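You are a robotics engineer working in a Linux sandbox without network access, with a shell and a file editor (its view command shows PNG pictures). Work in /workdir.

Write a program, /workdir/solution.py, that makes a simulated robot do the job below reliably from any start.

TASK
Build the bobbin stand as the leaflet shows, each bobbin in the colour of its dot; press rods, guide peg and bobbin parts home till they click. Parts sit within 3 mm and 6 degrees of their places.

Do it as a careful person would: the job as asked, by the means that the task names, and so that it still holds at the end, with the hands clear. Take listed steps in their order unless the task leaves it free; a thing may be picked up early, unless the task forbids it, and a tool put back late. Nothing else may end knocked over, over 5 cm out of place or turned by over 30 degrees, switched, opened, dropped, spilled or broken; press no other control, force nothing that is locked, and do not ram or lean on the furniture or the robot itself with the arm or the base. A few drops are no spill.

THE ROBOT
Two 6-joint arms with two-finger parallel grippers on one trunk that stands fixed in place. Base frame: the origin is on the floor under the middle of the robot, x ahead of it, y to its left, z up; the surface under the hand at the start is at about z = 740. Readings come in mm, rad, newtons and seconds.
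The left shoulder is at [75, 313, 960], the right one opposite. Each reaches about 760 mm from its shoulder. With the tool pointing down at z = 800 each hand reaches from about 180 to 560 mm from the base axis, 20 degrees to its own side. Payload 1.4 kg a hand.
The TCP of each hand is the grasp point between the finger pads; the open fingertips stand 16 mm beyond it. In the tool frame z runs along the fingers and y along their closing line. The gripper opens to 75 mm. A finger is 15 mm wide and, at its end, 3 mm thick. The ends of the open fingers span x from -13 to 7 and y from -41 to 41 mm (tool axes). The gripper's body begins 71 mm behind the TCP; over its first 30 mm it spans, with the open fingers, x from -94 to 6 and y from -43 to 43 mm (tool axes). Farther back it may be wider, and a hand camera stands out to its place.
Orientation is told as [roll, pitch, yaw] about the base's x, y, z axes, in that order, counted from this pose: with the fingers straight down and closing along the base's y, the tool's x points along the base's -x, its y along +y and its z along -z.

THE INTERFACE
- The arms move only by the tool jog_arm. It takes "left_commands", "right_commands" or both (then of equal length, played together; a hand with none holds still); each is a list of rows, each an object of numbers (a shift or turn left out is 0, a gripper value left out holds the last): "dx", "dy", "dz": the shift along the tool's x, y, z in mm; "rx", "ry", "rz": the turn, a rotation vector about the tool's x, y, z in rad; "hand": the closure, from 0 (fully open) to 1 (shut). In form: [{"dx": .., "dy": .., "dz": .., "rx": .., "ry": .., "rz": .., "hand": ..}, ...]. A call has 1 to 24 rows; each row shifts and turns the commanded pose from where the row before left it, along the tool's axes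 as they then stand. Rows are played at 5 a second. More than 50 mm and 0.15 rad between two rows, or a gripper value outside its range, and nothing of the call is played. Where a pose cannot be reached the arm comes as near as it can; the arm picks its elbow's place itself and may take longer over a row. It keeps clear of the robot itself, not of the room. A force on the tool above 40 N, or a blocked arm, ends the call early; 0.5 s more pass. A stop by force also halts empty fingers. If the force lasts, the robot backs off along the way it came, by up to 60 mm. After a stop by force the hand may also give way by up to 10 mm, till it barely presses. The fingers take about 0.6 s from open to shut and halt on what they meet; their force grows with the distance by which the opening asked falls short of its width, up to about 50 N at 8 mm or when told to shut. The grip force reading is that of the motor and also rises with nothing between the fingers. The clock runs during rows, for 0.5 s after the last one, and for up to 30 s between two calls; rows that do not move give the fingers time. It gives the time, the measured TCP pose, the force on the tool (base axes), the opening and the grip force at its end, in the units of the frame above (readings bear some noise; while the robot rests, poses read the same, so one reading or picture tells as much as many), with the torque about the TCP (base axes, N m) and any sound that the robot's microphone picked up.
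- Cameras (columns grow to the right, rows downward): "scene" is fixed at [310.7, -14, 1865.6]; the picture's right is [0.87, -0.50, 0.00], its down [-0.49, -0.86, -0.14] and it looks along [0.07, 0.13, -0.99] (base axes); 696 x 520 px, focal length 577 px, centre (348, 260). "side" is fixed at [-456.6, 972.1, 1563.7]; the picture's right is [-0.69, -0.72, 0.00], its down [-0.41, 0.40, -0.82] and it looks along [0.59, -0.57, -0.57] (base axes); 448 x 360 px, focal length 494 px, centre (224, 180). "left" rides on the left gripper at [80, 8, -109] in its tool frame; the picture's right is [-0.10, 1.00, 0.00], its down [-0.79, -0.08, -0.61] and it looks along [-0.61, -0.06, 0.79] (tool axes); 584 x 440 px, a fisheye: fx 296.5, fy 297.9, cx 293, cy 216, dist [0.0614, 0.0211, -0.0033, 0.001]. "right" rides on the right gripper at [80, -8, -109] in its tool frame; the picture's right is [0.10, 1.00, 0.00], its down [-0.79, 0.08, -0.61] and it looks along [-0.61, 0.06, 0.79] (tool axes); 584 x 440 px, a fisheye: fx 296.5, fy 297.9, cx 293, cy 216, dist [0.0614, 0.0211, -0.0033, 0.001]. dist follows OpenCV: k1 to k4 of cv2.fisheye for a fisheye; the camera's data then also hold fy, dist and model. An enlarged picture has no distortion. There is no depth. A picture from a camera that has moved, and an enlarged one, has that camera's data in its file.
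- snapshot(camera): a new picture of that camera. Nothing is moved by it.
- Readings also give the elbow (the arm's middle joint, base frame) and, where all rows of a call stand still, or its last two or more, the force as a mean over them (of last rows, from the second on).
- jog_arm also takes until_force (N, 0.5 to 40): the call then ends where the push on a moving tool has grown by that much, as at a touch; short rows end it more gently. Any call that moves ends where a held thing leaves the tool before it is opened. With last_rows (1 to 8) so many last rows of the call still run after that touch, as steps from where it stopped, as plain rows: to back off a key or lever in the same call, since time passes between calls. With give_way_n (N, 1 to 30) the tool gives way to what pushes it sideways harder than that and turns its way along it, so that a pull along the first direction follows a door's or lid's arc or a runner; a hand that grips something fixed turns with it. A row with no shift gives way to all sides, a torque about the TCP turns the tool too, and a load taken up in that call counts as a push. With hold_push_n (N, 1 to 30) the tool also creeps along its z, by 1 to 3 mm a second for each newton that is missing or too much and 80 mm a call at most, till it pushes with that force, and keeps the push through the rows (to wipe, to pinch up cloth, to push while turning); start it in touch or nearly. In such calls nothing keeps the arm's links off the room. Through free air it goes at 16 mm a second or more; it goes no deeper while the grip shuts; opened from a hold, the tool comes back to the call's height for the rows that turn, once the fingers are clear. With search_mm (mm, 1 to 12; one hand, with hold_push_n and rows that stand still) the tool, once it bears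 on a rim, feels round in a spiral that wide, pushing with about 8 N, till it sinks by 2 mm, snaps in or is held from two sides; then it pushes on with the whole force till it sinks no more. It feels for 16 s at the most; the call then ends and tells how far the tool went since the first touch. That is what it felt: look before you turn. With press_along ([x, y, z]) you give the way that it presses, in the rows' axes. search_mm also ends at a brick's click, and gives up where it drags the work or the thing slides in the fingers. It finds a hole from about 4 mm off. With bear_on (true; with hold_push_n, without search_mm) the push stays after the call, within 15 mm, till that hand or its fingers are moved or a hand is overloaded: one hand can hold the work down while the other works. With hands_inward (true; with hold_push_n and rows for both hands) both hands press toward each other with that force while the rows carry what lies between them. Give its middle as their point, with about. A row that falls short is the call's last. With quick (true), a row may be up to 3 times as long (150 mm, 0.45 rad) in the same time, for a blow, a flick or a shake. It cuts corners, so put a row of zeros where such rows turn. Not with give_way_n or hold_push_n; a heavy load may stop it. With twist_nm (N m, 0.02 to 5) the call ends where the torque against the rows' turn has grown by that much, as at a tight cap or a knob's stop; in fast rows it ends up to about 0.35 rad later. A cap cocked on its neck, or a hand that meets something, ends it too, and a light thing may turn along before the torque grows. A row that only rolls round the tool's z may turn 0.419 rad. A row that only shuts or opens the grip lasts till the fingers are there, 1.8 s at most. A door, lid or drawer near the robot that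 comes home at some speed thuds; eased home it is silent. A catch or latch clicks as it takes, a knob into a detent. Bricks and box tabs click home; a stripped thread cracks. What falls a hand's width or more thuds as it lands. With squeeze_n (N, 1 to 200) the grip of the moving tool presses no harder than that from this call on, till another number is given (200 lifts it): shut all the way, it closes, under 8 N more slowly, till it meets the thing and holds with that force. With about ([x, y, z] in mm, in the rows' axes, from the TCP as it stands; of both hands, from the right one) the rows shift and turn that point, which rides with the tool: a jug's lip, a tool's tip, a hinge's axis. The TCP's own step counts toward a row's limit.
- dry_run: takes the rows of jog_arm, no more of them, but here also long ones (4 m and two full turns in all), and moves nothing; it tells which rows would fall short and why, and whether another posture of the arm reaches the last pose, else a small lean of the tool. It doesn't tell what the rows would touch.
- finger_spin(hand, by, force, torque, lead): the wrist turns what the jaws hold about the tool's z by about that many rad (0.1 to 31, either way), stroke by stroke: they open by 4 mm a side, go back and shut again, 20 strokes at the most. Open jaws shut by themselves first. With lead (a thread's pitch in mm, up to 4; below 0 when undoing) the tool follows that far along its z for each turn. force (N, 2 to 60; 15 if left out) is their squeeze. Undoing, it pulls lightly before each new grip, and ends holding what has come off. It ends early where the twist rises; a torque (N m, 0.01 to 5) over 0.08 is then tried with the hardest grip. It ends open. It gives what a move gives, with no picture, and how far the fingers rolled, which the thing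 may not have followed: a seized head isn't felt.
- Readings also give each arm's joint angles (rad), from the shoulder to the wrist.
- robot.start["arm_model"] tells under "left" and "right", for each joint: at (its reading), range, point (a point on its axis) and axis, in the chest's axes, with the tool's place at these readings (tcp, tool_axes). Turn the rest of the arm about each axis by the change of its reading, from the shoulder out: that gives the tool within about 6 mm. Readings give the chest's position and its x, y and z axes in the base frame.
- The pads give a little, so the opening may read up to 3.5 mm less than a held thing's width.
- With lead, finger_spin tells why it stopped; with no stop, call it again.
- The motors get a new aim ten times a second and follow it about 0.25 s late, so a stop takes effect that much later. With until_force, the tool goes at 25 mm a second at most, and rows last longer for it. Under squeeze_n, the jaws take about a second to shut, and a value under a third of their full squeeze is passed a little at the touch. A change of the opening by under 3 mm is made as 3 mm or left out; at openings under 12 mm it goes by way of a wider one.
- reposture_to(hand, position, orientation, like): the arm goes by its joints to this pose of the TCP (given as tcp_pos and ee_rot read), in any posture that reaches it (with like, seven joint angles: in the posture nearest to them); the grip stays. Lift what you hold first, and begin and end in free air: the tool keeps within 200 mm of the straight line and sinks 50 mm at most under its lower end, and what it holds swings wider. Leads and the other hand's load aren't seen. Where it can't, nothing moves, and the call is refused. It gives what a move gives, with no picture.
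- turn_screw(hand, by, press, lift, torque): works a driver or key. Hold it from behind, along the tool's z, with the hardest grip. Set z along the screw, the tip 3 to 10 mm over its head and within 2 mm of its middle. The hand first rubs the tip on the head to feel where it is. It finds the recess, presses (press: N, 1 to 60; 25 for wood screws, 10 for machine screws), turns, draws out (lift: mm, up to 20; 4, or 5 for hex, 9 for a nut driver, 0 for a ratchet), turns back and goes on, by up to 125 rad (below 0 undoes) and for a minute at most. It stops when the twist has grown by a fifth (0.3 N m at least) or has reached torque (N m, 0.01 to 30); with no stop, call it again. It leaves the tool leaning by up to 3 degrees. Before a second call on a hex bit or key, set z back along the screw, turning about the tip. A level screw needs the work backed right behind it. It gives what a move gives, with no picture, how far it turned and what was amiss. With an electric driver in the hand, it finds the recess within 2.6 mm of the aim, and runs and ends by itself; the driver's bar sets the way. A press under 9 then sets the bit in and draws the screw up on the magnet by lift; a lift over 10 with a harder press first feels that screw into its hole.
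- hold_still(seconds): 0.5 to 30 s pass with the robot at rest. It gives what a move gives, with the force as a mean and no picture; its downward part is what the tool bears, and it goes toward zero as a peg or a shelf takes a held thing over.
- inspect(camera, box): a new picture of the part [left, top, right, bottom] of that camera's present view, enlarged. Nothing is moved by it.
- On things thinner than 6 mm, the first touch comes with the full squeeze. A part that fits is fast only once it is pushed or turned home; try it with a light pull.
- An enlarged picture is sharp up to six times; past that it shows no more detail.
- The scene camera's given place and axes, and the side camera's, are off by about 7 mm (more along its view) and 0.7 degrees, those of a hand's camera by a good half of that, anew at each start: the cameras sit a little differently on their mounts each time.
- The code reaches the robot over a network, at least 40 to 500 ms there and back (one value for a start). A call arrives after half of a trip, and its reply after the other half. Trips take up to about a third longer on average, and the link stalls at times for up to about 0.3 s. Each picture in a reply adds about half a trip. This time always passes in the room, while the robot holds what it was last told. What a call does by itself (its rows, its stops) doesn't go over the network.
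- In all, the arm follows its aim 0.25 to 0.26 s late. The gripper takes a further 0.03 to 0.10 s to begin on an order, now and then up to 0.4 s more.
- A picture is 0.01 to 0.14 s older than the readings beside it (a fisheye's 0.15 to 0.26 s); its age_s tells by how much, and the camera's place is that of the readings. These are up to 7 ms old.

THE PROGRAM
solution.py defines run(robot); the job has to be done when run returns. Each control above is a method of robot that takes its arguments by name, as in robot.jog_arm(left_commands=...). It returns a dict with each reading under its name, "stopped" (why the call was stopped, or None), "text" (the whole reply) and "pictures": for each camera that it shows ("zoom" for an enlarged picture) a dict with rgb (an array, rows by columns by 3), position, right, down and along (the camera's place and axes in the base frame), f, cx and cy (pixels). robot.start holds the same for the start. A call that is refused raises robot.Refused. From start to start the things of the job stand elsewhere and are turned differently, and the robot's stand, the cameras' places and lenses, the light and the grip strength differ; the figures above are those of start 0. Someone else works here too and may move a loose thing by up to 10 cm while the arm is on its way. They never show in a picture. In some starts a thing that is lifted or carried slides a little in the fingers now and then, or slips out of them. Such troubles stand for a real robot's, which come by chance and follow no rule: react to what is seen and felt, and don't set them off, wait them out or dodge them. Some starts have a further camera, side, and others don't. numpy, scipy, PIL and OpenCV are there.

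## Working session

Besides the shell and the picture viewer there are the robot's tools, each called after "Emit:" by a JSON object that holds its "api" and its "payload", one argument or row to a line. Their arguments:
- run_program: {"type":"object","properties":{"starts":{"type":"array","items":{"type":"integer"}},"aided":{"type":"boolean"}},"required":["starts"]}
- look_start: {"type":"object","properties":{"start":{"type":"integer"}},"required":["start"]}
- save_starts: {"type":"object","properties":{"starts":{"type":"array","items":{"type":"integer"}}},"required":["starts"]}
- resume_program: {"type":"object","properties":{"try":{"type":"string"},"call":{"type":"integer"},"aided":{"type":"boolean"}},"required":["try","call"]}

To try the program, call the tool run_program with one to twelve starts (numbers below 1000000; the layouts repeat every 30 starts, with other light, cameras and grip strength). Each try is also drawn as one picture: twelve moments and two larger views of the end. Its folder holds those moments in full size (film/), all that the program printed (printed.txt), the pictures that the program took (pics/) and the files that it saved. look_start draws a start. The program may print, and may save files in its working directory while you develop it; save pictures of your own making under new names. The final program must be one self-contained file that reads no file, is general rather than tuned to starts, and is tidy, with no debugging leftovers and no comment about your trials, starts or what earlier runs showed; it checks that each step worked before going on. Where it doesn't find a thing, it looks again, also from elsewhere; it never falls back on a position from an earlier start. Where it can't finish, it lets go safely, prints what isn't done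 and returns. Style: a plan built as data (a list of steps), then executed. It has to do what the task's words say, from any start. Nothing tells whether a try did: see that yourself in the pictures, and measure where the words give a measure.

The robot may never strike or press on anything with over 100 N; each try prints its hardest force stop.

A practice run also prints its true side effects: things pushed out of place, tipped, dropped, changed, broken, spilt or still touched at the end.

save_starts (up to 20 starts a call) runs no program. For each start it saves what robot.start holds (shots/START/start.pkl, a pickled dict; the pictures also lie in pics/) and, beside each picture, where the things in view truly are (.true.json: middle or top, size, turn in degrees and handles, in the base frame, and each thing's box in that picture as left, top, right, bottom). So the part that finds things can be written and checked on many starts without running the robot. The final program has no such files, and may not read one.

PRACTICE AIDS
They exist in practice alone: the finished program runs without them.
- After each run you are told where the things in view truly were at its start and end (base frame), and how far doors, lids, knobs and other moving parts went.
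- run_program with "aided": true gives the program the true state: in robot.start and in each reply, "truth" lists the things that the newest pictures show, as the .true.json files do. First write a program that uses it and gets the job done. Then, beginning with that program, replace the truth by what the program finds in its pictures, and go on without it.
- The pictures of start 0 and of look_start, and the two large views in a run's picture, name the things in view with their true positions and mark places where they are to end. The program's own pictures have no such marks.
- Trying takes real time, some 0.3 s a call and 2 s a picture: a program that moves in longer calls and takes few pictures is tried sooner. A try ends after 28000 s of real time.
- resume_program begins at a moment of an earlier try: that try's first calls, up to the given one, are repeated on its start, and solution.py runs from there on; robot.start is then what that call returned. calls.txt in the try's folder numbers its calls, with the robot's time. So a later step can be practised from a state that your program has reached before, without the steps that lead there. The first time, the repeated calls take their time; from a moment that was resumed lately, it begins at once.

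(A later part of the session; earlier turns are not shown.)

```bash
cd /workdir; cat src/i_bench.py
```

```text
# ----------------------------------------------------------------- the bench

Tray = namedtuple("Tray", "shape template middle wall kinds")
TRAYS = {"left": Tray(DISC_TRAY, RIM_TEMPLATE, (415, 405), 290, (WHORL_KIND, END_KIND)),
         "right": Tray(CORE_TRAY, RACK_TEMPLATE, (390, -290), 245, (PEG_KIND, ROD_KIND, CORE_KIND, RAIL_KIND))}
PLANK_FEATURES = np.array([*ROD_HOLES, *DOTS, PEG_HOLE, *(PLANK.corners[PLANK.corners[:, 2] == 0])])
ON_TABLE = spread((6, 6, 0.1), (0.02, 0.02, 3))
ABOVE_ALL = 905.0
PEG_BODY = 37.0


class Part(Body):
    """A part to be fitted. While it is lost, its pose is the last one known, if any; near is where it is sought first.

    The pose of a core may be the wrong way up until it has been oriented.
    """

    def __init__(self, kind, colour, at=None):
        super().__init__(kind.shape, at, pivot=kind.middle)
        self.kind, self.colour, self.views = kind, colour, []
        self.lost, self.oriented, self.seated = at is None, False, False
        self.near = next(tray.middle for tray in TRAYS.values() if kind in tray.kinds)

    def __str__(self):
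        return f"{self.colour or ''} {self.kind.name}".strip()

    @property
    def middle(self):
        return apply(self.pose, self.kind.middle)

    @property
    def whereabouts(self):
        return self.near if self.pose is None else self.middle[:2]

    @property
    def spot(self):
        return Spot(self.pose, self.kind.lift)


def around(points, reach):
    points = np.atleast_2d(points)[:, :2]
    return np.array([points.min(0) - reach, points.max(0) + reach])


def still(bodies):
    """Copies of bodies that only hide things."""
    return [Body(b.shape, b.pose) for b in bodies]


class Bench:
    """What is known of the table, and the moves and looks that keep it known. flops are poses of a tool that did not work."""

    def __init__(self, rig, parts):
        self.rig, self.arms, self.parts, self.scene = rig, rig.arms, parts, rig.lens("scene")
        self.plank, self.fixtures, self.flops = None, {"stand": Body(STAND, np.eye(4))}, []
        left, right = (arm.tool[1, 3] for arm in self.arms)
        self.walls = {"right": min(-425, right - 70), "left": max(600, left + 70)}

    def standing(self, *without):
        """All things on the table but the given ones and those in a hand."""
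        without = [None, *without, *(arm.held for arm in self.arms)]
        return [b for b in (self.plank, *self.fixtures.values(), *self.parts) if b not in without and b.pose is not None]

    def built(self):
        return [part for part in self.parts if part.seated]

    def loose(self):
        return [part for part in self.parts if not part.seated and all(part is not arm.held for arm in self.arms)]

    def clutter(self, *without, beside=None, passes=()):
        """All but the given things, beside an arm that stays where it is or passes some poses."""
        points = np.vstack([apply(b.pose, b.shape.skin) for b in self.standing(*without)])
        floor = TRAY if TRAYS.keys() <= self.fixtures.keys() else ABOVE_ALL
        other = np.vstack([beside.points(T) for T in (beside.tool, *passes)]) if beside else []
        return Clutter(points, sorted(self.walls.values()), floor, other, self.rig.berth)

    def support(self, x, y):
        """The height of the surface at a spot."""
        tops = [(self.plank, (135, 60), PLANK_TOP)] + [(self.fixtures.get(name), (130, 170), TRAY) for name in TRAYS]
        return next((z for body, size, z in tops if body and (np.abs(apply(inv(body.pose), (x, y, z))[:2]) < size).all()), TABLE)

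    def room_to_press(self, arm, T, point, force):
        """The room (mm) that is left to the robot's body by the pose to aim at for pressing down with a force."""
        q = arm.model.strained(arm.model.rough(T), point, -force * UP)
        body = apply(self.fixtures["stand"].pose, STAND.skin)
        return min(room_around(body, arm.model.tool(q), arm.model.links(q)[1], 30, None, 10, -30) + 4, 300 * leeway(q))

    def rests(self, part, clear_of=None):
        """Free spots on which a part could be set down and that are handy for both arms."""
        points = self.clutter(part).points
        spots = patch(150, 400, 16, 41, (450, 50))
        spots = spots[spots[:, 1] > self.walls["right"] + 120]
        room = cdist(spots, points[points[:, 2] < 950, :2]).min(1)
        effort = np.max([norm(spots - column(side)[:2], axis=1) for side in SIDES.values()], 0) - 3 * np.minimum(room, 80)
        effort[room < 30] = np.inf
        if clear_of:
            effort[norm(spots - clear_of.middle[:2], axis=1) < 170] = np.inf
        for _ in range(12):
            if np.isinf(effort).all():
                return
            x, y = spots[effort.argmin()]
            effort[norm(spots - (x, y), axis=1) < 70] = np.inf
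            for lie in LIES[part.kind]:
                for yaw in degrees(0, 360, 40)[:len(lie.yaws)]:
                    at = flat(x, y, self.support(x, y), yaw) @ lie.pose
                    if part.shape.gap(apply(inv(at), points), 12) >= 12:
                        yield Spot(at, part.kind.lift)

    def planner(self, part, absent=(), holder=None):
        """A planner for all holds of a part, or for the one that a holder has on it."""
        holds = [(holder, Grasp(holder.load.pose, holder.width + 1, 0))] if holder else itertools.product(self.arms, part.kind.grasps)
        return Planner(self, self.clutter(part, *absent), part.kind, list(holds))

    def blockers(self, part):
        """A small set of loose parts without which a part could be taken."""
        near = [p for p in self.loose() if p is not part and not p.lost and norm(p.middle - part.middle) < 220]
        near.sort(key=lambda p: -norm(p.middle[:2] - part.middle[:2]))

        def ease(absent):
            planner = self.planner(part, absent)
            return planner.ease(planner.stances(part.spot))

        enough = ease(near) - 2.5
        for other in list(near):
            if ease([p for p in near if p is not other]) > enough:
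                near.remove(other)
        return near[::-1] if np.isfinite(enough) else []

    # Moving about

    def way_to(self, arm, T, margin, berth=np.inf):
        clutter = self.clutter(beside=arm.other)
        clutter.berth = min(clutter.berth, berth)
        return clutter.route(arm.model, arm.q, arm.posture(T), arm.width, arm.load, margin)

    def make_room(self, arm, *tools):
        """Parks the other arm if it is near one of the tool's poses."""
        points, enough = arm.other.points(arm.other.tool), self.rig.berth + 10
        for T in tools:
            links = arm.model.links(np.nan_to_num(arm.model.rough(T)))[1]
            if room_around(points, T, links, arm.width, arm.load, enough) < enough - 1:
                return self.park(arm.other, *tools)

    def travel(self, arm, T, make_way=True):
        """Takes the tool through free air to the pose T."""
        if make_way:
            self.make_room(arm, T)
        for margin, berth in ((20, np.inf), (12, np.inf), (12, 25), (6, 25), (6, 10)):
            path = self.way_to(arm, T, margin, berth)
            if path:
                return arm.follow(path)
            if make_way:
                self.park(arm.other, T)
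        raise Trouble(f"there is no free way for the {arm.name} arm")

    def park(self, arm, *passes):
        """Takes an arm to its own side, clear of the other and of the poses that this will pass."""
        clutter = self.clutter(beside=arm.other, passes=passes)
        for T in parking(arm):
            if clutter.slack(arm.model, T, arm.width, arm.load, 20) >= 19.9:
                if norm(arm.tool[:3, 3] - T[:3, 3]) > 25:
                    self.travel(arm, T, make_way=False)
                return
        raise Trouble(f"the {arm.name} arm cannot get out of the way")

    def overlook(self, arm, spots):
        """Pictures of spots on the table, each from as steeply above as the arm can get."""
        views = []
        for x, y in spots:
            target, clutter = np.array([x, y, TRAY]), self.clutter(beside=arm.other)
            clutter.floor = ABOVE_ALL
            tools = viewpoints(arm, target, (260, 400), (40, 90), 2000)
            sight = target - (tools @ arm.model.mount)[:, :3, 3]
            effort = np.abs(arm.model.rough(tools) - arm.q).max(1)
            for T in tools[np.argsort(norm(sight[:, :2], axis=1) + 0.5 * norm(sight, axis=1) + 40 * effort)]:
                if clutter.slack(arm.model, T, arm.width, enough=20) >= 20:
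                    self.travel(arm, T)
                    views.append(arm.look())
                    break
        return views

    def watch(self, arm, points, passes):
        """Puts the hand where it sees the points beside the other hand, which is at the first of the poses it passes."""
        holder, middle = arm.other, points.mean(0)
        tools = np.r_[[arm.tool], viewpoints(arm, middle, (170, 420), (10, 55), 12000)]
        sight = middle - (tools @ arm.model.mount)[:, :3, 3]
        hopes = 2 * np.abs(unit(sight[:, :2]) @ unit(holder.tool[:2, 1])) - norm(sight, axis=1) / 300 - np.abs(unit(sight)[:, 2])
        hopes[0] += 0.4
        clutter = self.clutter(beside=holder, passes=passes)
        covers = [Body(gripper_shape(round(holder.width)), passes[0]), *self.standing()]
        features, good = apply(self.plank.pose, PLANK_FEATURES), []
        for i in np.argsort(-np.nan_to_num(hopes, nan=-9)):
            if len(good) >= 60 or len(good) >= 4 and sorted(good)[-4][0] > hopes[i]:
                break
            if clutter.slack(arm.model, tools[i], arm.width, enough=20) >= (20 if i else 12):
                hidden = 1 - in_sight(arm, tools[i], points, covers).mean()
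                good.append((hopes[i] - 3 * hidden - 0.1 * max(8 - in_sight(arm, tools[i], features).sum(), 0), i))
        for hope, i in sorted(good, reverse=True)[:6]:
            trace("watch", hope, i, tools[i][:3, 3])  #dev
            path = i and self.way_to(arm, tools[i], 14)
            if path:
                arm.follow(path)
            if path or i == 0:
                return

    # The plank, and the arms' errors

    def align_plank(self, view, near, latitude=ON_TABLE, covers=()):
        """The plank with its edges laid on those in a view, starting from the pose near."""
        plank = Body(PLANK, near, latitude)
        built = [Body(p.shape, near @ inv(self.plank.pose) @ p.pose) for p in self.built()]
        align([view], [plank, *built, *covers], reaches=(14, 5, 3, 2), search=True)
        trace("plank", plank.match, plank.seen)  #dev
        return plank

    def spot_plank(self, view, region, latitude=ON_TABLE):
        """The plank as a view shows it somewhere in the region, or None."""
        hits = Survey([view]).search(PLANK_TEMPLATE, degrees(0, 360, 4), region)
        found = [(score, self.align_plank(view, flat(x, y, PLANK_TOP, yaw), latitude))
                 for score, x, y, yaw in hits if score >= hits[0][0] - 0.15]
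        score, plank = max(found, key=lambda hit: hit[0] + hit[1].match)
        trace("  spotted", score, plank.match, plank.seen)  #dev
        return plank if plank.seen > 60 and plank.match > (0.6 if score > 0.55 else 0.72) else None

    def find_plank(self):
        """Looks for the plank from above, moving the arms aside if it is not seen in its place; tells whether it has moved."""
        for arm in (None, *sorted(self.arms, key=lambda arm: abs(arm.tool[1, 3]))):
            if arm:
                self.park(arm)
            view = self.rig.look("scene", self.scene)
            plank = self.plank and self.align_plank(view, self.plank.pose, covers=sum((a.bulk() for a in self.arms), []))
            if plank and plank.match > 0.65 and plank.seen > 90:
                break
        else:
            plank = self.spot_plank(view, [(180, -280), (700, 380)])
        if not plank:
            raise Trouble("the plank is not to be seen")
        self.plank = self.plank or Body(PLANK, plank.pose)
        move = plank.pose @ inv(self.plank.pose)
        features = apply(self.plank.pose, PLANK_FEATURES)
        trace("  plank moved by", norm(apply(move, features) - features, axis=1).max())  #dev
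        if norm(apply(move, features) - features, axis=1).max() < 4:
            return False
        for body in (self.plank, *self.built()):
            body.pose = move @ body.pose
        return True

    def find_leaflet(self):
        x0, y0 = self.plank.pose[:2, 3]
        survey = Survey([self.rig.look("scene", self.scene)])
        score, x, y, yaw = survey.search(LEAFLET_TEMPLATE, degrees(-24, 25, 3), [(x0 + 140, -250), (900, 400)], 1)[0]
        self.fixtures["leaflet"] = Body(LEAFLET, flat(x - 5, y, TABLE, yaw) if score > 0.5 else shift(x0 + 165, y0, TABLE))

    def fit_mount(self, arm):
        """Finds how the camera sits on the hand from the fingers' edges in its picture; tells how well."""
        view = arm.look()
        fingers, view.riders = Body(finger_outline(arm.width), arm.tool, spread(3, 0.5)), []
        align([view], [fingers], reaches=(20, 6, 3, 2), search=True)
        trace("mount", arm.name, fingers.match, deg(untwist(inv(arm.tool) @ fingers.pose)))  #dev
        return fingers.match, inv(fingers.pose) @ view.camera

    def calibrate(self, arm, count=8):
        """Learns the arm's errors by looking at the plank from unlike postures."""
        self.park(arm.other)
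        self.find_plank()
        arm.model.looks, mounts = [], []
        features = apply(self.plank.pose, PLANK_FEATURES)
        tools = viewpoints(arm, self.plank.pose[:3, 3], (240, 400), (25, 88))
        postures = arm.model.rough(tools) * (1.5, 1.5, 1.5, 1, 1, 0.7)
        novelty = 99 - np.abs(tools[:, 2, 3] - 1000) / 100
        clutter = self.clutter(beside=arm.other)
        while len(arm.model.looks) < count:
            i = novelty.argmax()
            if novelty[i] <= 0 or len(mounts) > len(arm.model.looks) + 4:
                raise Trouble(f"the {arm.name} hand cannot make out the plank")
            novelty[i] = 0
            if in_sight(arm, tools[i], features).sum() < 9 or clutter.slack(arm.model, tools[i], 75, enough=25) < 25:
                continue
            novelty = np.minimum(novelty, norm(postures - postures[i], axis=1))
            self.travel(arm, tools[i])
            mounts.append(self.fit_mount(arm))
            arm.model.mount = max(mounts, key=lambda m: m[0])[1]
            view = arm.look()
            seen = self.spot_plank(view, around(self.plank.pose[:3, 3], 70), spread(8, 3))
            if seen:
                arm.model.learn(arm.q, arm.way, view.camera, seen)
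                misfit = arm.model.solve(self.plank.pose)
                trace("calibrate", arm.name, deg(untwist(inv(self.plank.pose) @ seen.pose)), misfit)  #dev
                arm.update()
        if self.find_plank():
            raise Trouble("the plank has moved")
        self.fixtures["stand"].pose = shift(*np.mean([a.model.values[:2] for a in self.arms if a.model.looks], 0), 0)

    # The trays and the loose parts

    def survey(self, arm, spots=(), sought=(), guesses=()):
        """Finds the tray on an arm's side with its parts, and looks for the sought parts at further spots too."""
        tray, yaws = TRAYS[arm.name], degrees(0, 360, 2)
        covers = [b for b in (self.fixtures["stand"], self.fixtures["leaflet"], self.plank)]
        self.park(arm.other)
        arm.open(75)
        views = self.overlook(arm, [*spots, tray.middle])
        _, x, y, _ = Survey(views, covers).search(tray.template, yaws, around(tray.middle, 170), 1)[0]
        views += self.overlook(arm, np.add([(-100, 100), (-100, -100), (80, -100), (80, 100)], (x, y)))
        score, x, y, yaw = Survey(views, covers).search(tray.template, yaws, around(tray.middle, 220), 1)[0]
        found = Body(tray.shape, flat(x, y, TABLE, yaw), spread((4, 4, 0.5), (0.1, 0.1, 1.5)))
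        fit(views, found, covers)
        trace("tray", score, found.match, x, y, np.degrees(yaw))  #dev
        if score < 0.4 or found.match < 0.5:
            raise Trouble(f"the {arm.name} tray is not to be seen")
        if arm.name not in self.fixtures:
            self.walls[arm.name] = arm.side * max(arm.side * y + tray.wall, 420)
        self.fixtures[arm.name] = Body(tray.shape, found.pose)
        region = around([(x - 130, y - 130), (x + 130, y + 130), *spots], 170)
        if tray.shape is CORE_TRAY:
            guesses = [*guesses, *(Part(ROD_KIND, None, found.pose @ shift(*hole)) for hole in RACK_HOLES)]
        parts = [p for p in self.loose() if p in sought or p.kind in tray.kinds
                 and (p.lost or ((p.middle[:2] > region[0]) & (p.middle[:2] < region[1])).all())]
        self.recognise(views, region, parts, guesses)
        for part in parts:
            if part.kind is PEG_KIND and not part.lost:
                self.examine(arm, part)

    def recognise(self, views, region, parts, guesses):
        """Gives each of the parts the best place in the region at which its colours and edges show."""
        covers = still([*self.fixtures.values(), *self.built()])
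        survey, scored = Survey(views, covers), [(1.0, guess) for guess in guesses]
        for kind, colour in dict.fromkeys((p.kind, p.colour) for p in parts):
            for lie in LIES[kind]:
                for score, x, y, yaw in survey.search(lie.template, lie.yaws, region, 3, colour):
                    turns = (0, np.pi) if kind is PEG_KIND else (0,)
                    scored += [(score, Part(kind, colour, flat(x, y, self.support(x, y), yaw + turn) @ lie.pose))
                               for turn in turns if score > 0.5]
        for _, guess in scored:
            guess.spread = spread((4, 4, 3), 10 if guess.kind is PEG_KIND else 2 if guess.kind is ROD_KIND else 5)
            fit(views, guess, covers)
        for part in parts:
            part.lost = True
        for score, guess in sorted(scored, key=lambda s: -s[0] - s[1].match):
            part = next((p for p in parts if p.lost and str(p) == str(guess)), None)
            taken = any(norm(p.middle - guess.middle) < 22 for p in self.parts if not p.lost)
            trace("  guess", str(guess), score, guess.match, guess.middle, "taken" if taken else "" if part else "spare")  #dev
            if part and not taken and guess.match > 0.45:
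                part.pose, part.lost, part.oriented, part.views = guess.pose, False, False, []
        show("survey", views, [*(Body(p.shape, p.pose, 1) for p in parts if not p.lost), *covers])  #dev

    def nearest_first(self, part):
        return sorted(self.arms, key=lambda arm: norm(part.whereabouts - column(arm.side)[:2]))

    def hunt(self, part, guesses):
        """Looks for a lost part near where it last was, then all over the table."""
        arms = self.nearest_first(part)
        rounds = [(arms[0], ring(70, part.whereabouts, 3))]
        rounds += [(arm, patch(150, 230, 3, 3, (400, 220 * arm.side))) for arm in arms]
        for arm, spots in rounds:
            self.survey(arm, spots, [part], copy.deepcopy(guesses))
            if not part.lost:
                return
        raise Trouble(f"the {part} is not to be found")

    def examine(self, arm, peg):
        """Tells from a close look from above which end of the lying peg is which."""
        views = self.overlook(arm, [peg.middle[:2]])
        views += [arm.look(peg.middle + patch(45, 45, 2, 2) @ np.eye(2, 3)) for _ in views]
        reverse = shift(0, 0, 2 * PEG_BODY) @ pose(rot(EX * np.pi))
        probes = [Body(PEG, peg.pose @ turn, spread(4, 8), peg.kind.middle) for turn in (np.eye(4), reverse)]
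        for probe, view in itertools.product(probes, views):
            align([view], [probe, *still(self.standing(peg))], reaches=(16, 6, 3), search=True)
        best = max(probes, key=lambda probe: probe.match)
        trace("examine", *(p.match for p in probes), deg(untwist(inv(peg.pose) @ best.pose)))  #dev
        show("examine", views[1:], [best])  #dev
        peg.pose, peg.lost = best.pose, best.match < 0.45

    def side_views(self, arm, part):
        """Takes the hand to one view of a part's side after another."""
        self.park(arm.other)
        tools, clutter = viewpoints(arm, part.middle, (190, 330), (20, 90)), self.clutter(beside=arm.other)
        sight, axis = part.middle - (tools @ arm.model.mount)[:, :3, 3], part.pose[:3, 2]
        effort = np.abs(arm.model.rough(tools) - arm.q).max(1)
        costs = 3 * (unit(sight) @ axis) ** 2 + norm(sight, axis=1) / 200 - 0.5 * np.abs(unit(sight)[:, 2]) + 0.2 * effort
        while np.isfinite(costs).any():
            i = costs.argmin()
            costs[i] = np.inf
            side = part.middle - 12 * unit(sight[i]) + np.outer(np.linspace(-24, 24, 7), axis)
            if clutter.slack(arm.model, tools[i], arm.width, enough=20) < 20 or not in_sight(arm, tools[i], side, self.standing(part)).all():
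                continue
            path = self.way_to(arm, tools[i], 14)
            costs += 2 * np.exp(-(norm(unit(sight) - unit(sight[i]), axis=1) / 0.5) ** 2)
            if path:
                arm.follow(path)
                yield

    def orient(self, core):
        """Tells a core's top from its foot, looking from several sides if need be."""
        arm, evidence, turns = self.nearest_first(core)[0], np.zeros(2), (np.eye(4), core.kind.flip)
        for _ in itertools.islice(self.side_views(arm, core), 5):
            self.relocate(arm, core)
            likeness = np.array([yarn_likeness(core.views[-1], core.pose @ turn) for turn in turns])
            trace("orient", str(core), likeness)  #dev
            evidence += np.maximum(likeness - 3, 0) ** 2
            core.oriented = np.ptp(evidence) > 9
            if core.oriented:
                break
        core.pose = core.pose @ turns[evidence.argmax()]

    def relocate(self, arm, part):
        """Finds a part again from nearby; it is lost if it is not where it was."""
        middle, part.lost = part.middle, True
        self.look_round(arm, part)
        self.sharpen(arm, part, 3, 5)
        if norm(part.middle - middle) > 12:
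            raise Trouble(f"the {part} is not where it was")
        part.lost = False

    def sharpen(self, arm, part, mm, turn):
        """Corrects the pose of a part from an enlarged picture."""
        view = arm.look(apply(part.pose, part.shape.corners))
        probe = Body(part.shape, part.pose, spread(mm, turn), part.kind.middle)
        bodies, older = [probe, *still(self.standing(part))], part.views[-2:]
        align([view], bodies, reaches=(24, 8, 3), search=True)
        match = probe.match
        align([view, *older], bodies, [([v], spread(0.8, 0.2)) for v in older], reaches=(8, 3, 2))
        trace("sharpen", str(part), match, probe.match, probe.seen, deg(untwist(inv(part.pose) @ probe.pose)))  #dev
        show("sharpen", [view], bodies)  #dev
        if match < 0.4:
            raise Trouble(f"the {part} is not where it was")
        part.pose = probe.pose
        part.views.append(view)

    def look_round(self, arm, part):
        """Finds a part again from nearby, and makes sure that the loose parts around it have stayed in place."""
        view = arm.look()
        probe = Body(part.shape, part.pose, spread((6, 6, 2.5), 6), part.kind.middle)
        align([view], [probe, *still(self.standing(part))], reaches=(24, 8, 3), search=True)
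        trace("round", probe.match, probe.seen, probe.pose[:3, 3] - part.pose[:3, 3])  #dev
        part.pose = probe.pose
        for other in self.loose():
            if other is not part and not other.lost and norm(other.middle - part.middle) < 180:
                probe = Body(other.shape, other.pose, spread(3, 2), other.kind.middle)
                align([view], [probe, *still(self.standing(other))], reaches=(12, 4, 2), search=True)
                trace("  neighbour", str(other), probe.match, probe.seen)  #dev
                if probe.seen > 40 and probe.match < 0.3:
                    other.lost = True
                    raise Trouble(f"the {other} is not where it was")

    def measure(self, part, at, focus):
        """Aligns both hands' cameras with the stand, and a part that is near the pose at with both."""
        groups = {arm: [arm.look(), arm.look(focus)] for arm in self.arms}
        stand = [Body(b.shape, b.pose, FIXED) for b in (self.plank, *self.built())]
        probe = Body(part.shape, at, None, part.kind.middle)
        for arm, group in groups.items():
            told, latitude = group[0].camera, spread(2.5, 0.5) if arm.fix is UNFIXED else spread(1, 0.25)
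            align(group[:1], [*stand, probe], [(group, latitude)], reaches=(14 if arm.fix is UNFIXED else 6, 4), search=True)
            change = untwist(inv(told) @ group[0].camera)
            if change @ np.linalg.solve(latitude, change) > 20:
                trace("  implausible", arm.name, deg(change))  #dev
                group[0].camera = group[1].camera = told
            if arm.held:
                probe.pose = group[0].camera @ inv(told) @ at
        probe.spread, views = spread(1.5, 2), sum(groups.values(), [])
        align(views, [*stand, probe], [(group, spread(0.7, 0.15)) for group in groups.values()], reaches=(16, 6, 3, 2), search=True)
        trace("measure", probe.match, probe.seen, stand[0].match, stand[0].seen, *(deg(untwist(inv(a.tool) @ g[0].camera @ inv(a.model.mount))).round(1) for a, g in groups.items()))  #dev
        show("measure", views, [*stand, probe])  #dev
        found = sum(b.match * b.seen for b in stand) > 0.35 * sum(b.seen for b in stand)
        for arm, group in groups.items():
            arm.update(group[0].camera @ inv(arm.tool @ arm.model.mount) @ arm.fix if found and probe.match > 0.45 else UNFIXED)
        if not found:
            raise Trouble("the stand is not where it was")
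        return probe
```

```bash
cd /workdir; cat tr.sh; cat dev/xt.py; cat dev/x14.py | head -80; grep -c TROUBLE runs/039_start*/trace.txt; grep -h TROUBLE runs/039_start*/trace.txt | cut -c1-110 | sort | uniq -c | sort -rn | head -40
```

```text
#!/bin/bash
# tr.sh run_startN [from-pattern] [lines] : compact trace
sed -n "/${2:-.}/,\$p" /workdir/runs/$1*/trace.txt | grep -v -e '^settle' -e '^lift' -e 'spare$' -e 'taken$' | sed 's/  */ /g; s/\[ /[/g; s/ \]/]/g' | awk '/^ pic/{printf " #%s",$2;next}{printf "\n%s",$0}' | cut -c1-150 | head -${3:-60}; echo
CALLS=[0]
def tilt_of(T): return round(np.degrees(np.arctan2(-T[2,0],-T[2,2])))
class Counted:
    def __init__(s,r): s.r=r; s.Refused=r.Refused; s.start=dict(r.start)
    def __getattr__(s,k):
        def f(**a):
            CALLS[0]+=1; return getattr(s.r,k)(**a)
        return f
def named_():
    N={k:v for k,v in globals().items() if isinstance(v,(Shape,Kind)) or isinstance(v,type) and v.__module__==Shape.__module__ or v is FIXED or v is UNFIXED}
    N.update({f'PLAN{i}':s for i,s in enumerate(PLAN)}); return N
def checkpoint(job):
    ids={id(v):k for k,v in named_().items()}
    class P(pickle.Pickler):
        def persistent_id(s,o):
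            if isinstance(o,Counted): return 'robot'
            if isinstance(o,np.ndarray) and o.size>100000: return 'big'
            return ids.get(id(o))
    with open(f'c{CALLS[0]:04d}.pkl','wb') as f: P(f).dump(job)
    trace('CHECKPOINT',CALLS[0],'cpu',round(time.process_time()))
def unpickle(folder,call,R=None):
    N=named_(); N.update(robot=R,big=None)
    class U(pickle.Unpickler):
        def persistent_load(s,k): return N[k]
    job=U(open(f'/workdir/runs/{folder}/c{call:04d}.pkl','rb')).load()
    for p in job.bench.parts: p.views=[]
    return job
def restore(robot,folder,call):
    CALLS[0]=call; return unpickle(folder,call,Counted(robot))
run_=run
PATIENCE=4000
def run(robot): run_(Counted(robot))
lead_=Guide.lead
def facts(s,tag):
    T={}
    for cam in (s.arm.other.name,'scene',s.arm.name):
        if all(k in T for k in ('core','end')): break
        for t in s.arm.rig.robot.snapshot(camera=cam).get('truth') or []:
            w=t['name'].split()
            if w[0]==s.part.colour: T[w[-1]]=t
    if not all(k in T for k in ('core','end')): trace('FACT none',list(T)); return None
    c,e,w=T['core'],T['end'],T.get('whorl',dict(yaw=np.nan))
    r=(e['yaw']-c['yaw']+45)%90-45
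    trace('FACT',s.part.colour,tag,'flip',int(c['tilt']>90),'rel',r,'h',e['centre'][2]-863,'corez',c['centre'][2]-823,'yaws',w['yaw'],c['yaw'],e['yaw'],'tilt',c['tilt'],e['tilt'],'read',round(s.height(),1),s.clicked)
    return r
def lead(s):
    if not s.step.keyed: return lead_(s)
    low=4 if (COLOURS.index(s.part.colour)+int(s.bench.plank.pose[0,3]/7))%2 else 0
    passed=False; after=0
    for k in range(20):
        for gate in s.gates:
            if s.height()>gate-3: s.thread(gate)
        for jam in range(3):
            check(s.arm.straight(s.tool(max(s.height()-12,0)),step=3,rest=1))
            if not s.clicked: s.bear(4,1.5*jam)
            r=facts(s,'bear4')
            if s.clicked or s.height()<2.2: break
            s.press(1.5*jam); r=facts(s,'pressed')
            if s.clicked or s.height()<1.5: break
            s.look(0)
        s.ease()
        if s.clicked or r is None or after>=7: return
        if not s.way: s.way=max((1,-1),key=s.free_turn)
        d=(-s.way*r)%90
        if k<low: height,stroke=3,28
        else:
            height=13
            passed|=d<3 or d>87
            if passed: stroke=12; after+=1
            else: stroke=min(d-next(t for t in (20,13,7,0) if t<d-2.5),30)
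        s.turn_on(height,np.radians(stroke)); facts(s,f'turned@{height}')
Guide.lead=lead
PATIENCE=5000
runs/039_start10/trace.txt:1
runs/039_start12/trace.txt:4
runs/039_start14/trace.txt:10
runs/039_start15/trace.txt:9
runs/039_start16/trace.txt:2
runs/039_start17/trace.txt:5
runs/039_start18/trace.txt:9
runs/039_start19/trace.txt:6
runs/039_start3/trace.txt:11
runs/039_start6/trace.txt:16
runs/039_start8/trace.txt:0
runs/039_start9/trace.txt:21
     20 TROUBLE something is in the way of the left hand
     17 TROUBLE something is in the way of the right hand
     13 TROUBLE the orange end is not to be found
      5 TROUBLE the left arm cannot reach there
      4 TROUBLE the purple end lies otherwise than it seemed
      3 TROUBLE there is no way to take the teal core
      3 TROUBLE the teal end is not to be seen in the fingers
      2 TROUBLE the purple whorl is not where it was
      2 TROUBLE the purple end is not where it was
      2 TROUBLE the purple core is not where it was
      2 TROUBLE the left arm fell short
      2 TROUBLE a move was stopped: stopped in row 9 (right hand): the arm was blocked; the commanded pose is now the 
      2 TROUBLE a move was stopped: stopped in row 6 (right hand): the held thing left the tool; the commanded pose is
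      2 TROUBLE a move was stopped: stopped in row 4 (left hand): the held thing left the tool; the commanded pose is 
      1 TROUBLE there is no way to take the guide peg
      1 TROUBLE the teal end lies otherwise than it seemed
      1 TROUBLE the teal end is not where it was
      1 TROUBLE the teal end does not go in
      1 TROUBLE the rod is not where it was
      1 TROUBLE the orange whorl is not where it was
      1 TROUBLE the orange end catches on its way down
      1 TROUBLE the orange core is not where it was
      1 TROUBLE jog_arm was refused: row 16 steps farther than a row can; nothing moved
      1 TROUBLE a move was stopped: stopped in row 9 (right hand): the held thing left the tool; the commanded pose is
      1 TROUBLE a move was stopped: stopped in row 8 (right hand): the held thing left the tool; the commanded pose is
      1 TROUBLE a move was stopped: stopped in row 8 (right hand): the arm was blocked; the commanded pose is now the 
      1 TROUBLE a move was stopped: stopped in row 19 (right hand): the held thing left the tool; the commanded pose i
      1 TROUBLE a move was stopped: stopped in row 19 (right hand): the arm was blocked; the commanded pose is now the
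      1 TROUBLE a move was stopped: stopped in row 14 (left hand): the held thing left the tool; the commanded pose is
```

```bash
cd /workdir; grep -n "blocked" runs/039_start*/trace.txt | cut -c1-170 | head -40
```

```text
runs/039_start12/trace.txt:588:!! 849.3 snap stopped in row 8 (right hand): the arm was blocked; the commanded pose is now the measured one
runs/039_start12/trace.txt:589:TROUBLE a move was stopped: stopped in row 8 (right hand): the arm was blocked; the commanded pose is now the measured one
runs/039_start14/trace.txt:690:!! 933.1 snap stopped in row 9 (right hand): the arm was blocked; the commanded pose is now the measured one
runs/039_start14/trace.txt:691:TROUBLE a move was stopped: stopped in row 9 (right hand): the arm was blocked; the commanded pose is now the measured one
runs/039_start19/trace.txt:694:!! 973.0 None stopped in row 9 (right hand): the arm was blocked; the commanded pose is now the measured one
runs/039_start19/trace.txt:695:TROUBLE a move was stopped: stopped in row 9 (right hand): the arm was blocked; the commanded pose is now the measured one
runs/039_start9/trace.txt:601:!! 742.3 None stopped in row 19 (right hand): the arm was blocked; the commanded pose is now the measured one
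runs/039_start9/trace.txt:602:TROUBLE a move was stopped: stopped in row 19 (right hand): the arm was blocked; the commanded pose is now the measured one
```

```bash
cd /workdir; c() { sed -n "$2,$3p" runs/039_start$1/trace.txt | grep -v '^ *pic' | sed 's/  */ /g; s/\[ /[/g; s/ \]/]/g' | cut -c1-150; echo ------; }; c 12 574 600; c 14 676 694; c 19 680 725; c 9 590 612
```

```text
settle [1.99 -1.4 -0.93 0.15 -0.06 0.11] 2.57
settle [1.9 -0.42 -1.15 0.08 0.48 0.08] 2.52
settle [1.2 0.61 -0.67 0.11 0.13 0.04] 1.57
settle [1. 1.28 -0.71 -0.04 0.13 -0.02] 1.83
settle [0.41 0.62 -0.71 -0.13 0.07 0.04] 1.1
settle [-0.07 0.15 -0.38 -0.11 0.07 0.08] 0.49
 dip 6.0 7.59 [-0.7 -0.2 0.3]
 dip 2.0 7.63 [-4.8 -3.9 3.4]
 bear 1.5 2 [-3. 1.61 4.77] [0.56 0.44 -0.01] False
 bear 4 0.0 [0.44 1.29 1.43] [-0.08 0.28 4.13] False
 bear 8 0.0 [0.35 1.56 1.05] [-3.78 -3.04 10.86] False
 bear 12 0.0 [-0.71 1.49 0.54] [-0.26 -0.83 12.4] False
 bear 16 0.0 [-1.77 0.1 -0.69] [-2.21 -1.47 17.03] False
 bear 20 0.0 [-2.52 -0.28 -2.47] [-1.01 -0.69 20.16] False
!! 849.3 snap stopped in row 8 (right hand): the arm was blocked; the commanded pose is now the measured one
TROUBLE a move was stopped: stopped in row 8 (right hand): the arm was blocked; the commanded pose is now the measured one
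 followed [-3. 5. 1. -0. -2. -4.]
plank 0.97 179
 plank moved by 6.35
=== purple core right -0.93 -20 70 seat 859.2
 followed [0. -3. 1. -9. 4. -4.]
round 0.88 69 [-1.49 -2.68 0.52]
 neighbour teal core 0.67 27
 neighbour rail 0.72 79
sharpen purple core 0.58 0.6 254 [-1.18 -0. -0.02 0.04 0.73 0.]
settle [0.09 0.6 1.32 -0.03 0.16 -0.03] 1.45
------
 in hand [0.09 -0.05 -0.15 -0.06 0.16 -0.11]
 offset [[0.08 1.3 17.73]] [-0.07 0.35]
settle [1.73 -1.96 -0.92 0.09 -0.04 -0.02] 2.78
settle [2.05 -0.36 -0.98 0.12 -0.03 -0.06] 2.3
settle [1.87 1.48 -0.61 -0.17 0.27 -0.1] 2.57
settle [1.52 2.93 -0.41 -0.42 0.22 0.27] 3.62
settle [-0.08 0.15 -0.51 0.15 0.1 0.01] 0.58
 dip 6.0 7.77 [-0.4 -0.4 0.6]
 dip 2.0 7.54 [-2.5 -2.9 3.4]
 bear 1.5 2 [-2.05 0.41 2.9] [1.2 0.49 -0.07] False
 bear 4 0.0 [-1. 2.69 1.09] [-1.08 -0.96 5.14] False
 bear 8 0.0 [-1.89 4.23 0.8] [-1.01 -1.57 9.3] False
 bear 12 0.0 [-3.34 4.48 -0.35] [-1.51 -2.34 13.81] False
 bear 16 0.0 [-5.64 4.15 -2.58] [0.58 -0.44 15.46] False
!! 933.1 snap stopped in row 9 (right hand): the arm was blocked; the commanded pose is now the measured one
TROUBLE a move was stopped: stopped in row 9 (right hand): the arm was blocked; the commanded pose is now the measured one
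 followed [5. 1. 7. -3. 6. 9.]
plank 0.99 136
 plank moved by 4.01
------
watch 0.8 2315 [442.48 231.71 882.4]
 followed [5. -3. -1. -1. 4. 6.]
measure 0.7 442 0.87 297 [-0.5 2.9 0.4 0.5 0.1 0.] [0.2 -1.4 0.9 -0.2 -0.1 0.3]
 in hand [-0.2 0.02 0.01 0.1 0.44 -0.04]
 offset [[1.6 -0.94 15.85]] [0.58 0.18]
settle [0.2 0.69 -0.52 0.08 -0.18 0.14] 0.87
 dip 6.0 7.98 [0. -0.5 1.3]
 dip 2.0 7.62 [-4. -3.1 3.1]
 bear 1.5 2 [-2.23 1.25 3.09] [0.99 0.65 0.22] False
 bear 4 0.0 [0.86 1.25 0.79] [-1.64 -1.39 5.25] False
 bear 8 0.0 [0.27 1.72 -0.08] [-2.15 -1.46 9.56] False
 bear 12 0.0 [-1.19 1.86 -1.61] [-2.06 -1.55 13.25] False
 bear 16 0.0 [-2.42 1.7 -3.41] [-1.07 -0.97 16.48] False
!! 973.0 None stopped in row 9 (right hand): the arm was blocked; the commanded pose is now the measured one
TROUBLE a move was stopped: stopped in row 9 (right hand): the arm was blocked; the commanded pose is now the measured one
 followed [3. 7. 0. 3. 4. 8.]
plank 0.96 141
 plank moved by 2.68
=== teal core left -0.44 45 45 seat 983.9
 followed [-12. -6. 10. -13. -14. -2.]
 followed [1. 5. -12. 5. 3. -0.]
round 0.86 78 [-0.17 -1.04 0.57]
sharpen teal core 0.78 0.77 308 [-0.75 -0.06 0.09 -0.15 0.6 0.]
settle [-0.2 -0.05 -0.13 0.23 -0.23 -0.03] 0.25
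sharpen teal core 0.71 0.49 604 [-0.03 -1.77 -0.11 0.05 0.01 -0.]
settle [-0.77 0.52 -0.1 0. -0.24 -0.03] 0.93
settle [-1.35 0.65 -0.37 0.03 -0.25 -0.18] 1.55
settle [4.08 0.57 -0.26 -0.05 0.45 0.01] 4.12
settle [1.61 -0.49 -0.98 0.26 0.29 -0.] 1.95
settle [-0.19 1.63 -0.13 0.12 -0.12 -0.07] 1.65
grip 31.3 [-0.01 0.04 0.]
feel 0.64 187 [0.13 -1.61 -0.65 0.11 0.76 0.88]
feel 0.61 187 [0.05 -1.62 -0.58 0.12 0.94 0.9]
feel 0.62 187 [0.04 -1.63 -0.57 0.12 0.96 0.91]
CHECKPOINT 608 cpu 83
 bear 4 0.0 [-1.86 -1.35 1.43] [0.68 -0.07 5.23] False
 bear 8 0.0 [-2.77 -1.68 1.15] [0.24 -0.17 7.55] False
 bear 12 0.0 [-3.89 -1.95 -0.13] [-0.01 0.57 12.51] False
 bear 16 0.0 [-3.68 -2.35 -0.57] [-0.72 0.4 16.75] False
 bear 20 0.0 [-5.69 -2.23 -3.08] [-0.14 -0.37 19.88] False
!! 1020.8 snap None
 bear 24 0.0 [-7.32 -2.65 -8.87] [1.63 -0.6 22.75] True
------
 in hand [0.01 0.04 -0.05 0.1 0.04 -0.04]
 offset [[-0.48 0.32 -0.15]] [-0.1 -0.21]
measure 0.92 556 0.87 320 [0.5 -0.3 0.5 -0.1 0.1 -0.] [-0.4 -0.2 -0.7 -0.1 0. 0.]
verify orange whorl 0.92 0.82 0.17
CHECKPOINT 477 cpu 98
plank 0.91 140
 plank moved by 0.54
=== purple core right -0.66 -36 55 seat 729.5
 followed [4. -8. 5. 4. 7. 1.]
!! 742.3 None stopped in row 19 (right hand): the arm was blocked; the commanded pose is now the measured one
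TROUBLE a move was stopped: stopped in row 19 (right hand): the arm was blocked; the commanded pose is now the measured one
plank 0.94 140
 plank moved by 1.13
=== purple core right -0.9 -19 70 seat 742.3
 followed [4. -3. -6. 6. 0. 2.]
round 0.09 70 [2.87 3.21 -0.21]
 neighbour orange core 0.83 59
 neighbour teal core 0.76 42
 neighbour rail 0.86 77
sharpen purple core 0.1 0.1 247 [-1.21 -0.27 -0.3 -0.42 0.7 -0.]
------
```

```bash
cd /workdir; cat dev/t47.py; python dev/t47.py 039 2>&1 | tail -30 | cut -c1-200
```

```text
import re,glob,sys,collections,numpy as np
S=collections.defaultdict(lambda: collections.Counter()); stuck=collections.defaultdict(list)
GATES={'peg':[13],'rod':[18],'whorl':[130],'core':[112,10],'end':[52,10],'rail':[12]}
for f in glob.glob(f'runs/{sys.argv[1]}_start*/trace.txt'):
    kind=None; seq=[]
    def flush():
        global seq
        if not seq: return
        h0=seq[0][1]; rim=min(GATES[kind],key=lambda g:abs(g-h0-2)); key=(kind,rim); dipped=seq[0][0]=='dip'
        ok=next((n for n,h in seq if h<rim-4.5),None)
        if ok is None and seq[-1][0]=='dip' and seq[-1][1]<rim-4: ok='dip'
        S[key][('D ' if dipped else '- ')+str(ok)]+=1
        if ok is None: stuck[key].append(round(rim-[h for n,h in seq if n=='b5'][0],1) if any(n=='b5' for n,h in seq) else None)
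        seq=[]
    for l in open(f):
        l=l.replace('[',' ').replace(']',' ').split()
        if not l: continue
        if l[0]=='===': flush(); kind=next(k for k in GATES if k in l[1:3])
        elif l[0]=='dip': seq.append(('dip',float(l[2])))
        elif l[0]=='bear' and (l[1],l[2]) in (('3','0'),('5','2'),('8','2.5')): seq.append(('b'+l[1],float(l[5])))
        else: flush()
for k in sorted(S): print(k,sorted(S[k].items()),sorted(x for x in stuck[k] if x is not None))
('core', 10) [('- None', 4), ('- b5', 13), ('- b8', 1), ('D None', 34), ('D dip', 6)] [0.1, 1.4, 1.8, 2.3]
('core', 112) [('D None', 8), ('D dip', 28)] []
('end', 10) [('- None', 26), ('- b5', 53), ('- b8', 8), ('D None', 193), ('D dip', 269)] [-3.2, 1.0, 1.1, 1.2, 1.2, 1.3, 1.3, 1.3, 1.4, 1.5, 1.5, 1.5, 1.6, 1.7, 1.8, 2.0, 2.0, 2.1, 2.2, 2.4, 2.6, 2.7,
('end', 52) [('- b5', 2), ('D None', 11), ('D dip', 25)] []
('peg', 13) [('- None', 1), ('- b5', 8), ('- b8', 4), ('D None', 13)] [-0.3]
('rail', 12) [('- b5', 2), ('D None', 5), ('D dip', 5)] []
('rod', 18) [('- None', 1), ('- b5', 27), ('D None', 30), ('D dip', 7)] [-0.6]
('whorl', 130) [('- b5', 2), ('D None', 10), ('D dip', 26)] []
```

```bash
cd /workdir; cat dev/lib.py | head -40; cat dev/t58.py; grep -n "FRICTION\|STIFFNESS" src/a_geometry.py; grep -n "def push_torques" -A10 src/a_geometry.py
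```

```text
import glob, pickle, time, sys, json
for f in sorted(glob.glob('/workdir/src/[a-y]*_*.py')): exec(compile(open(f).read(),f,'exec'))
np.set_printoptions(precision=2, suppress=True, linewidth=170)
sys.path.insert(0,'/workdir/dev')
from sheet import sheet
def readT(r,n): return pose(Rotation.from_euler('xyz',r[n+'_ee_rot']).as_matrix()@FINGERS_DOWN,r[n+'_tcp_pos'])
def nominal(s):
    R=np.c_[[-0.0975*s,0.995,0],[-0.7866,-0.0771*s,-0.6127],[-0.6097,-0.0597*s,0.7904]]; return pose(orthogonal(R),[80,7.8*s,-109.3])
def draw(v,bodies,k=1,col=None,box=None):
    im=cv2.resize(np.clip(v.rgb[...,::-1],0,255).astype(np.uint8),None,fx=k,fy=k,interpolation=cv2.INTER_CUBIC)
    for i,b in enumerate(bodies):
        if not (b.shape.rings or b.shape.lines or b.shape.flanks): continue
        P,u,n,g=visible_edges(v,b,bodies)
        for p in u: cv2.circle(im,tuple(int(x*16) for x in (p+.5)*k-.5),10,col or [(0,255,0),(255,255,0),(0,255,255),(0,0,255)][i%4],-1,cv2.LINE_AA,4)
    return im
def deg(v): return np.r_[v[:3],np.degrees(v[3:])]
def model(st,n):
    s,mt,e=pickle.load(open('/workdir/dev/models.pkl','rb'))[st,n]; m=ArmModel(s,mt); m.errors=e; return m
def toolOf(m,r,n): return m.tool(joints(m.side,readT(r,n)))
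def fit_params(make,p,sig,groups,reaches=(6,4,3,2,2,2)):
    """groups: list of (pose, spread, [(view,arg,occluders)]) ; make(p,arg)->Shape. returns p, poses"""
    p=np.array(p,float); p0=p.copy(); sig=np.ones(len(p))*sig; Ts=[g[0].copy() for g in groups]; n=len(p)+6*len(groups); tot=np.zeros(n)
    W=np.zeros((n,n)); W[:len(p),:len(p)]=np.diag(1/sig**2)
    for i,g in enumerate(groups): W[len(p)+6*i:len(p)+6*i+6,len(p)+6*i:len(p)+6*i+6]=np.linalg.inv(g[1])
    for reach in reaches:
        JJ=[];SS=[]
        for i,g in enumerate(groups):
            T=Ts[i]
            for v,arg,occ in g[2]:
                eye=apply(inv(T),v.camera[:3,3]); step=np.clip(5*norm(eye)/v.focal[0],.5,6); S=make(p,arg); P,D=S.edges(eye,step)
                dP=[]
                for e in np.eye(len(p)):
                    for h in (1e-4,-1e-4):
                        P2=make(p+h*e,arg).edges(eye,step)[0]
                        if len(P2)==len(P): break
                    dP.append((P2-P)/h@T[:3,:3].T if len(P2)==len(P) else 0*P)
                ok=~S.hides(eye,P,-.15); P=apply(T,P); D=D@T[:3,:3].T; u=v.project(P); ok&=v.shows(u)&(norm(np.cross(D,unit(P-v.camera[:3,3])),axis=1)>.15)
                for o in occ: ok&=~o.hides(v.camera[:3,3],P,.3)
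                if not ok.any(): continue
                P,D,u=P[ok],D[ok],u[ok]; sl=np.stack([v.project(P+.01*e)-u for e in np.eye(3)],-1)/.01
exec(open('dev/fake.py').read().split("if __name__=='__main__':")[0])
for s in map(int,sys.argv[1:]):
    r,job=layout(s); b=job.bench; out=[]
    for st in PLAN[:7]:
        p=next((p for p in b.parts if suits(p,st) and not p.seated),None)
        if p: p.pose,p.seated=job.seat(st).pose,True
    for st in PLAN[7:10]:
        p=next((p for p in b.parts if suits(p,st)),None)
        if not p: continue
        for f in (0,1):
            t0=time.process_time(); pl=b.planner(p); picks=pl.stances(p.spot); m=pl.first_move(picks,job.seat(st),b.rests(p))
            out.append(f"{p.colour[0]}{'^v'[f] if abs(p.pose[2,2])>.9 else ''} "+(f"{'' if m.target.force else 'R'}{m.score:.1f}({tilt_of(m.pick.tool)},{tilt_of(m.place.tool)})" if m else f'NONE/{len(picks)}')+f" {time.process_time()-t0:.0f}s")
            p.pose=p.pose@p.kind.flip
    builtins.print(s,' | '.join(out),flush=True)
91:STIFFNESS = np.array([80.0, 80, 80, 10, 10, 10])
92:FRICTION = np.array([1.8, 5.0, 2.5, 2.0, 2.2, 2.2]) / 1000
156:def push_torques(side, q, point, force):
157-    """The torque (N m) in each joint with which a point of the tool exerts a force (N)."""
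158-    (shoulder, elbow, fore, wrist), axes, T = chain(side, q)
159-    pivots = np.array([column(side), shoulder, elbow, fore, wrist, wrist])
160-    return (axes * np.cross(apply(T, point) - pivots, force)).sum(1) / 1000
161-
162-
163-def tool_pose(position, yaw, tilt):
164-    """Fingers down, leaning by tilt toward the heading yaw; the camera rides behind them."""
165-    return pose(rot(UP * yaw) @ rot(-EY * tilt) @ FINGERS_DOWN, position)
```

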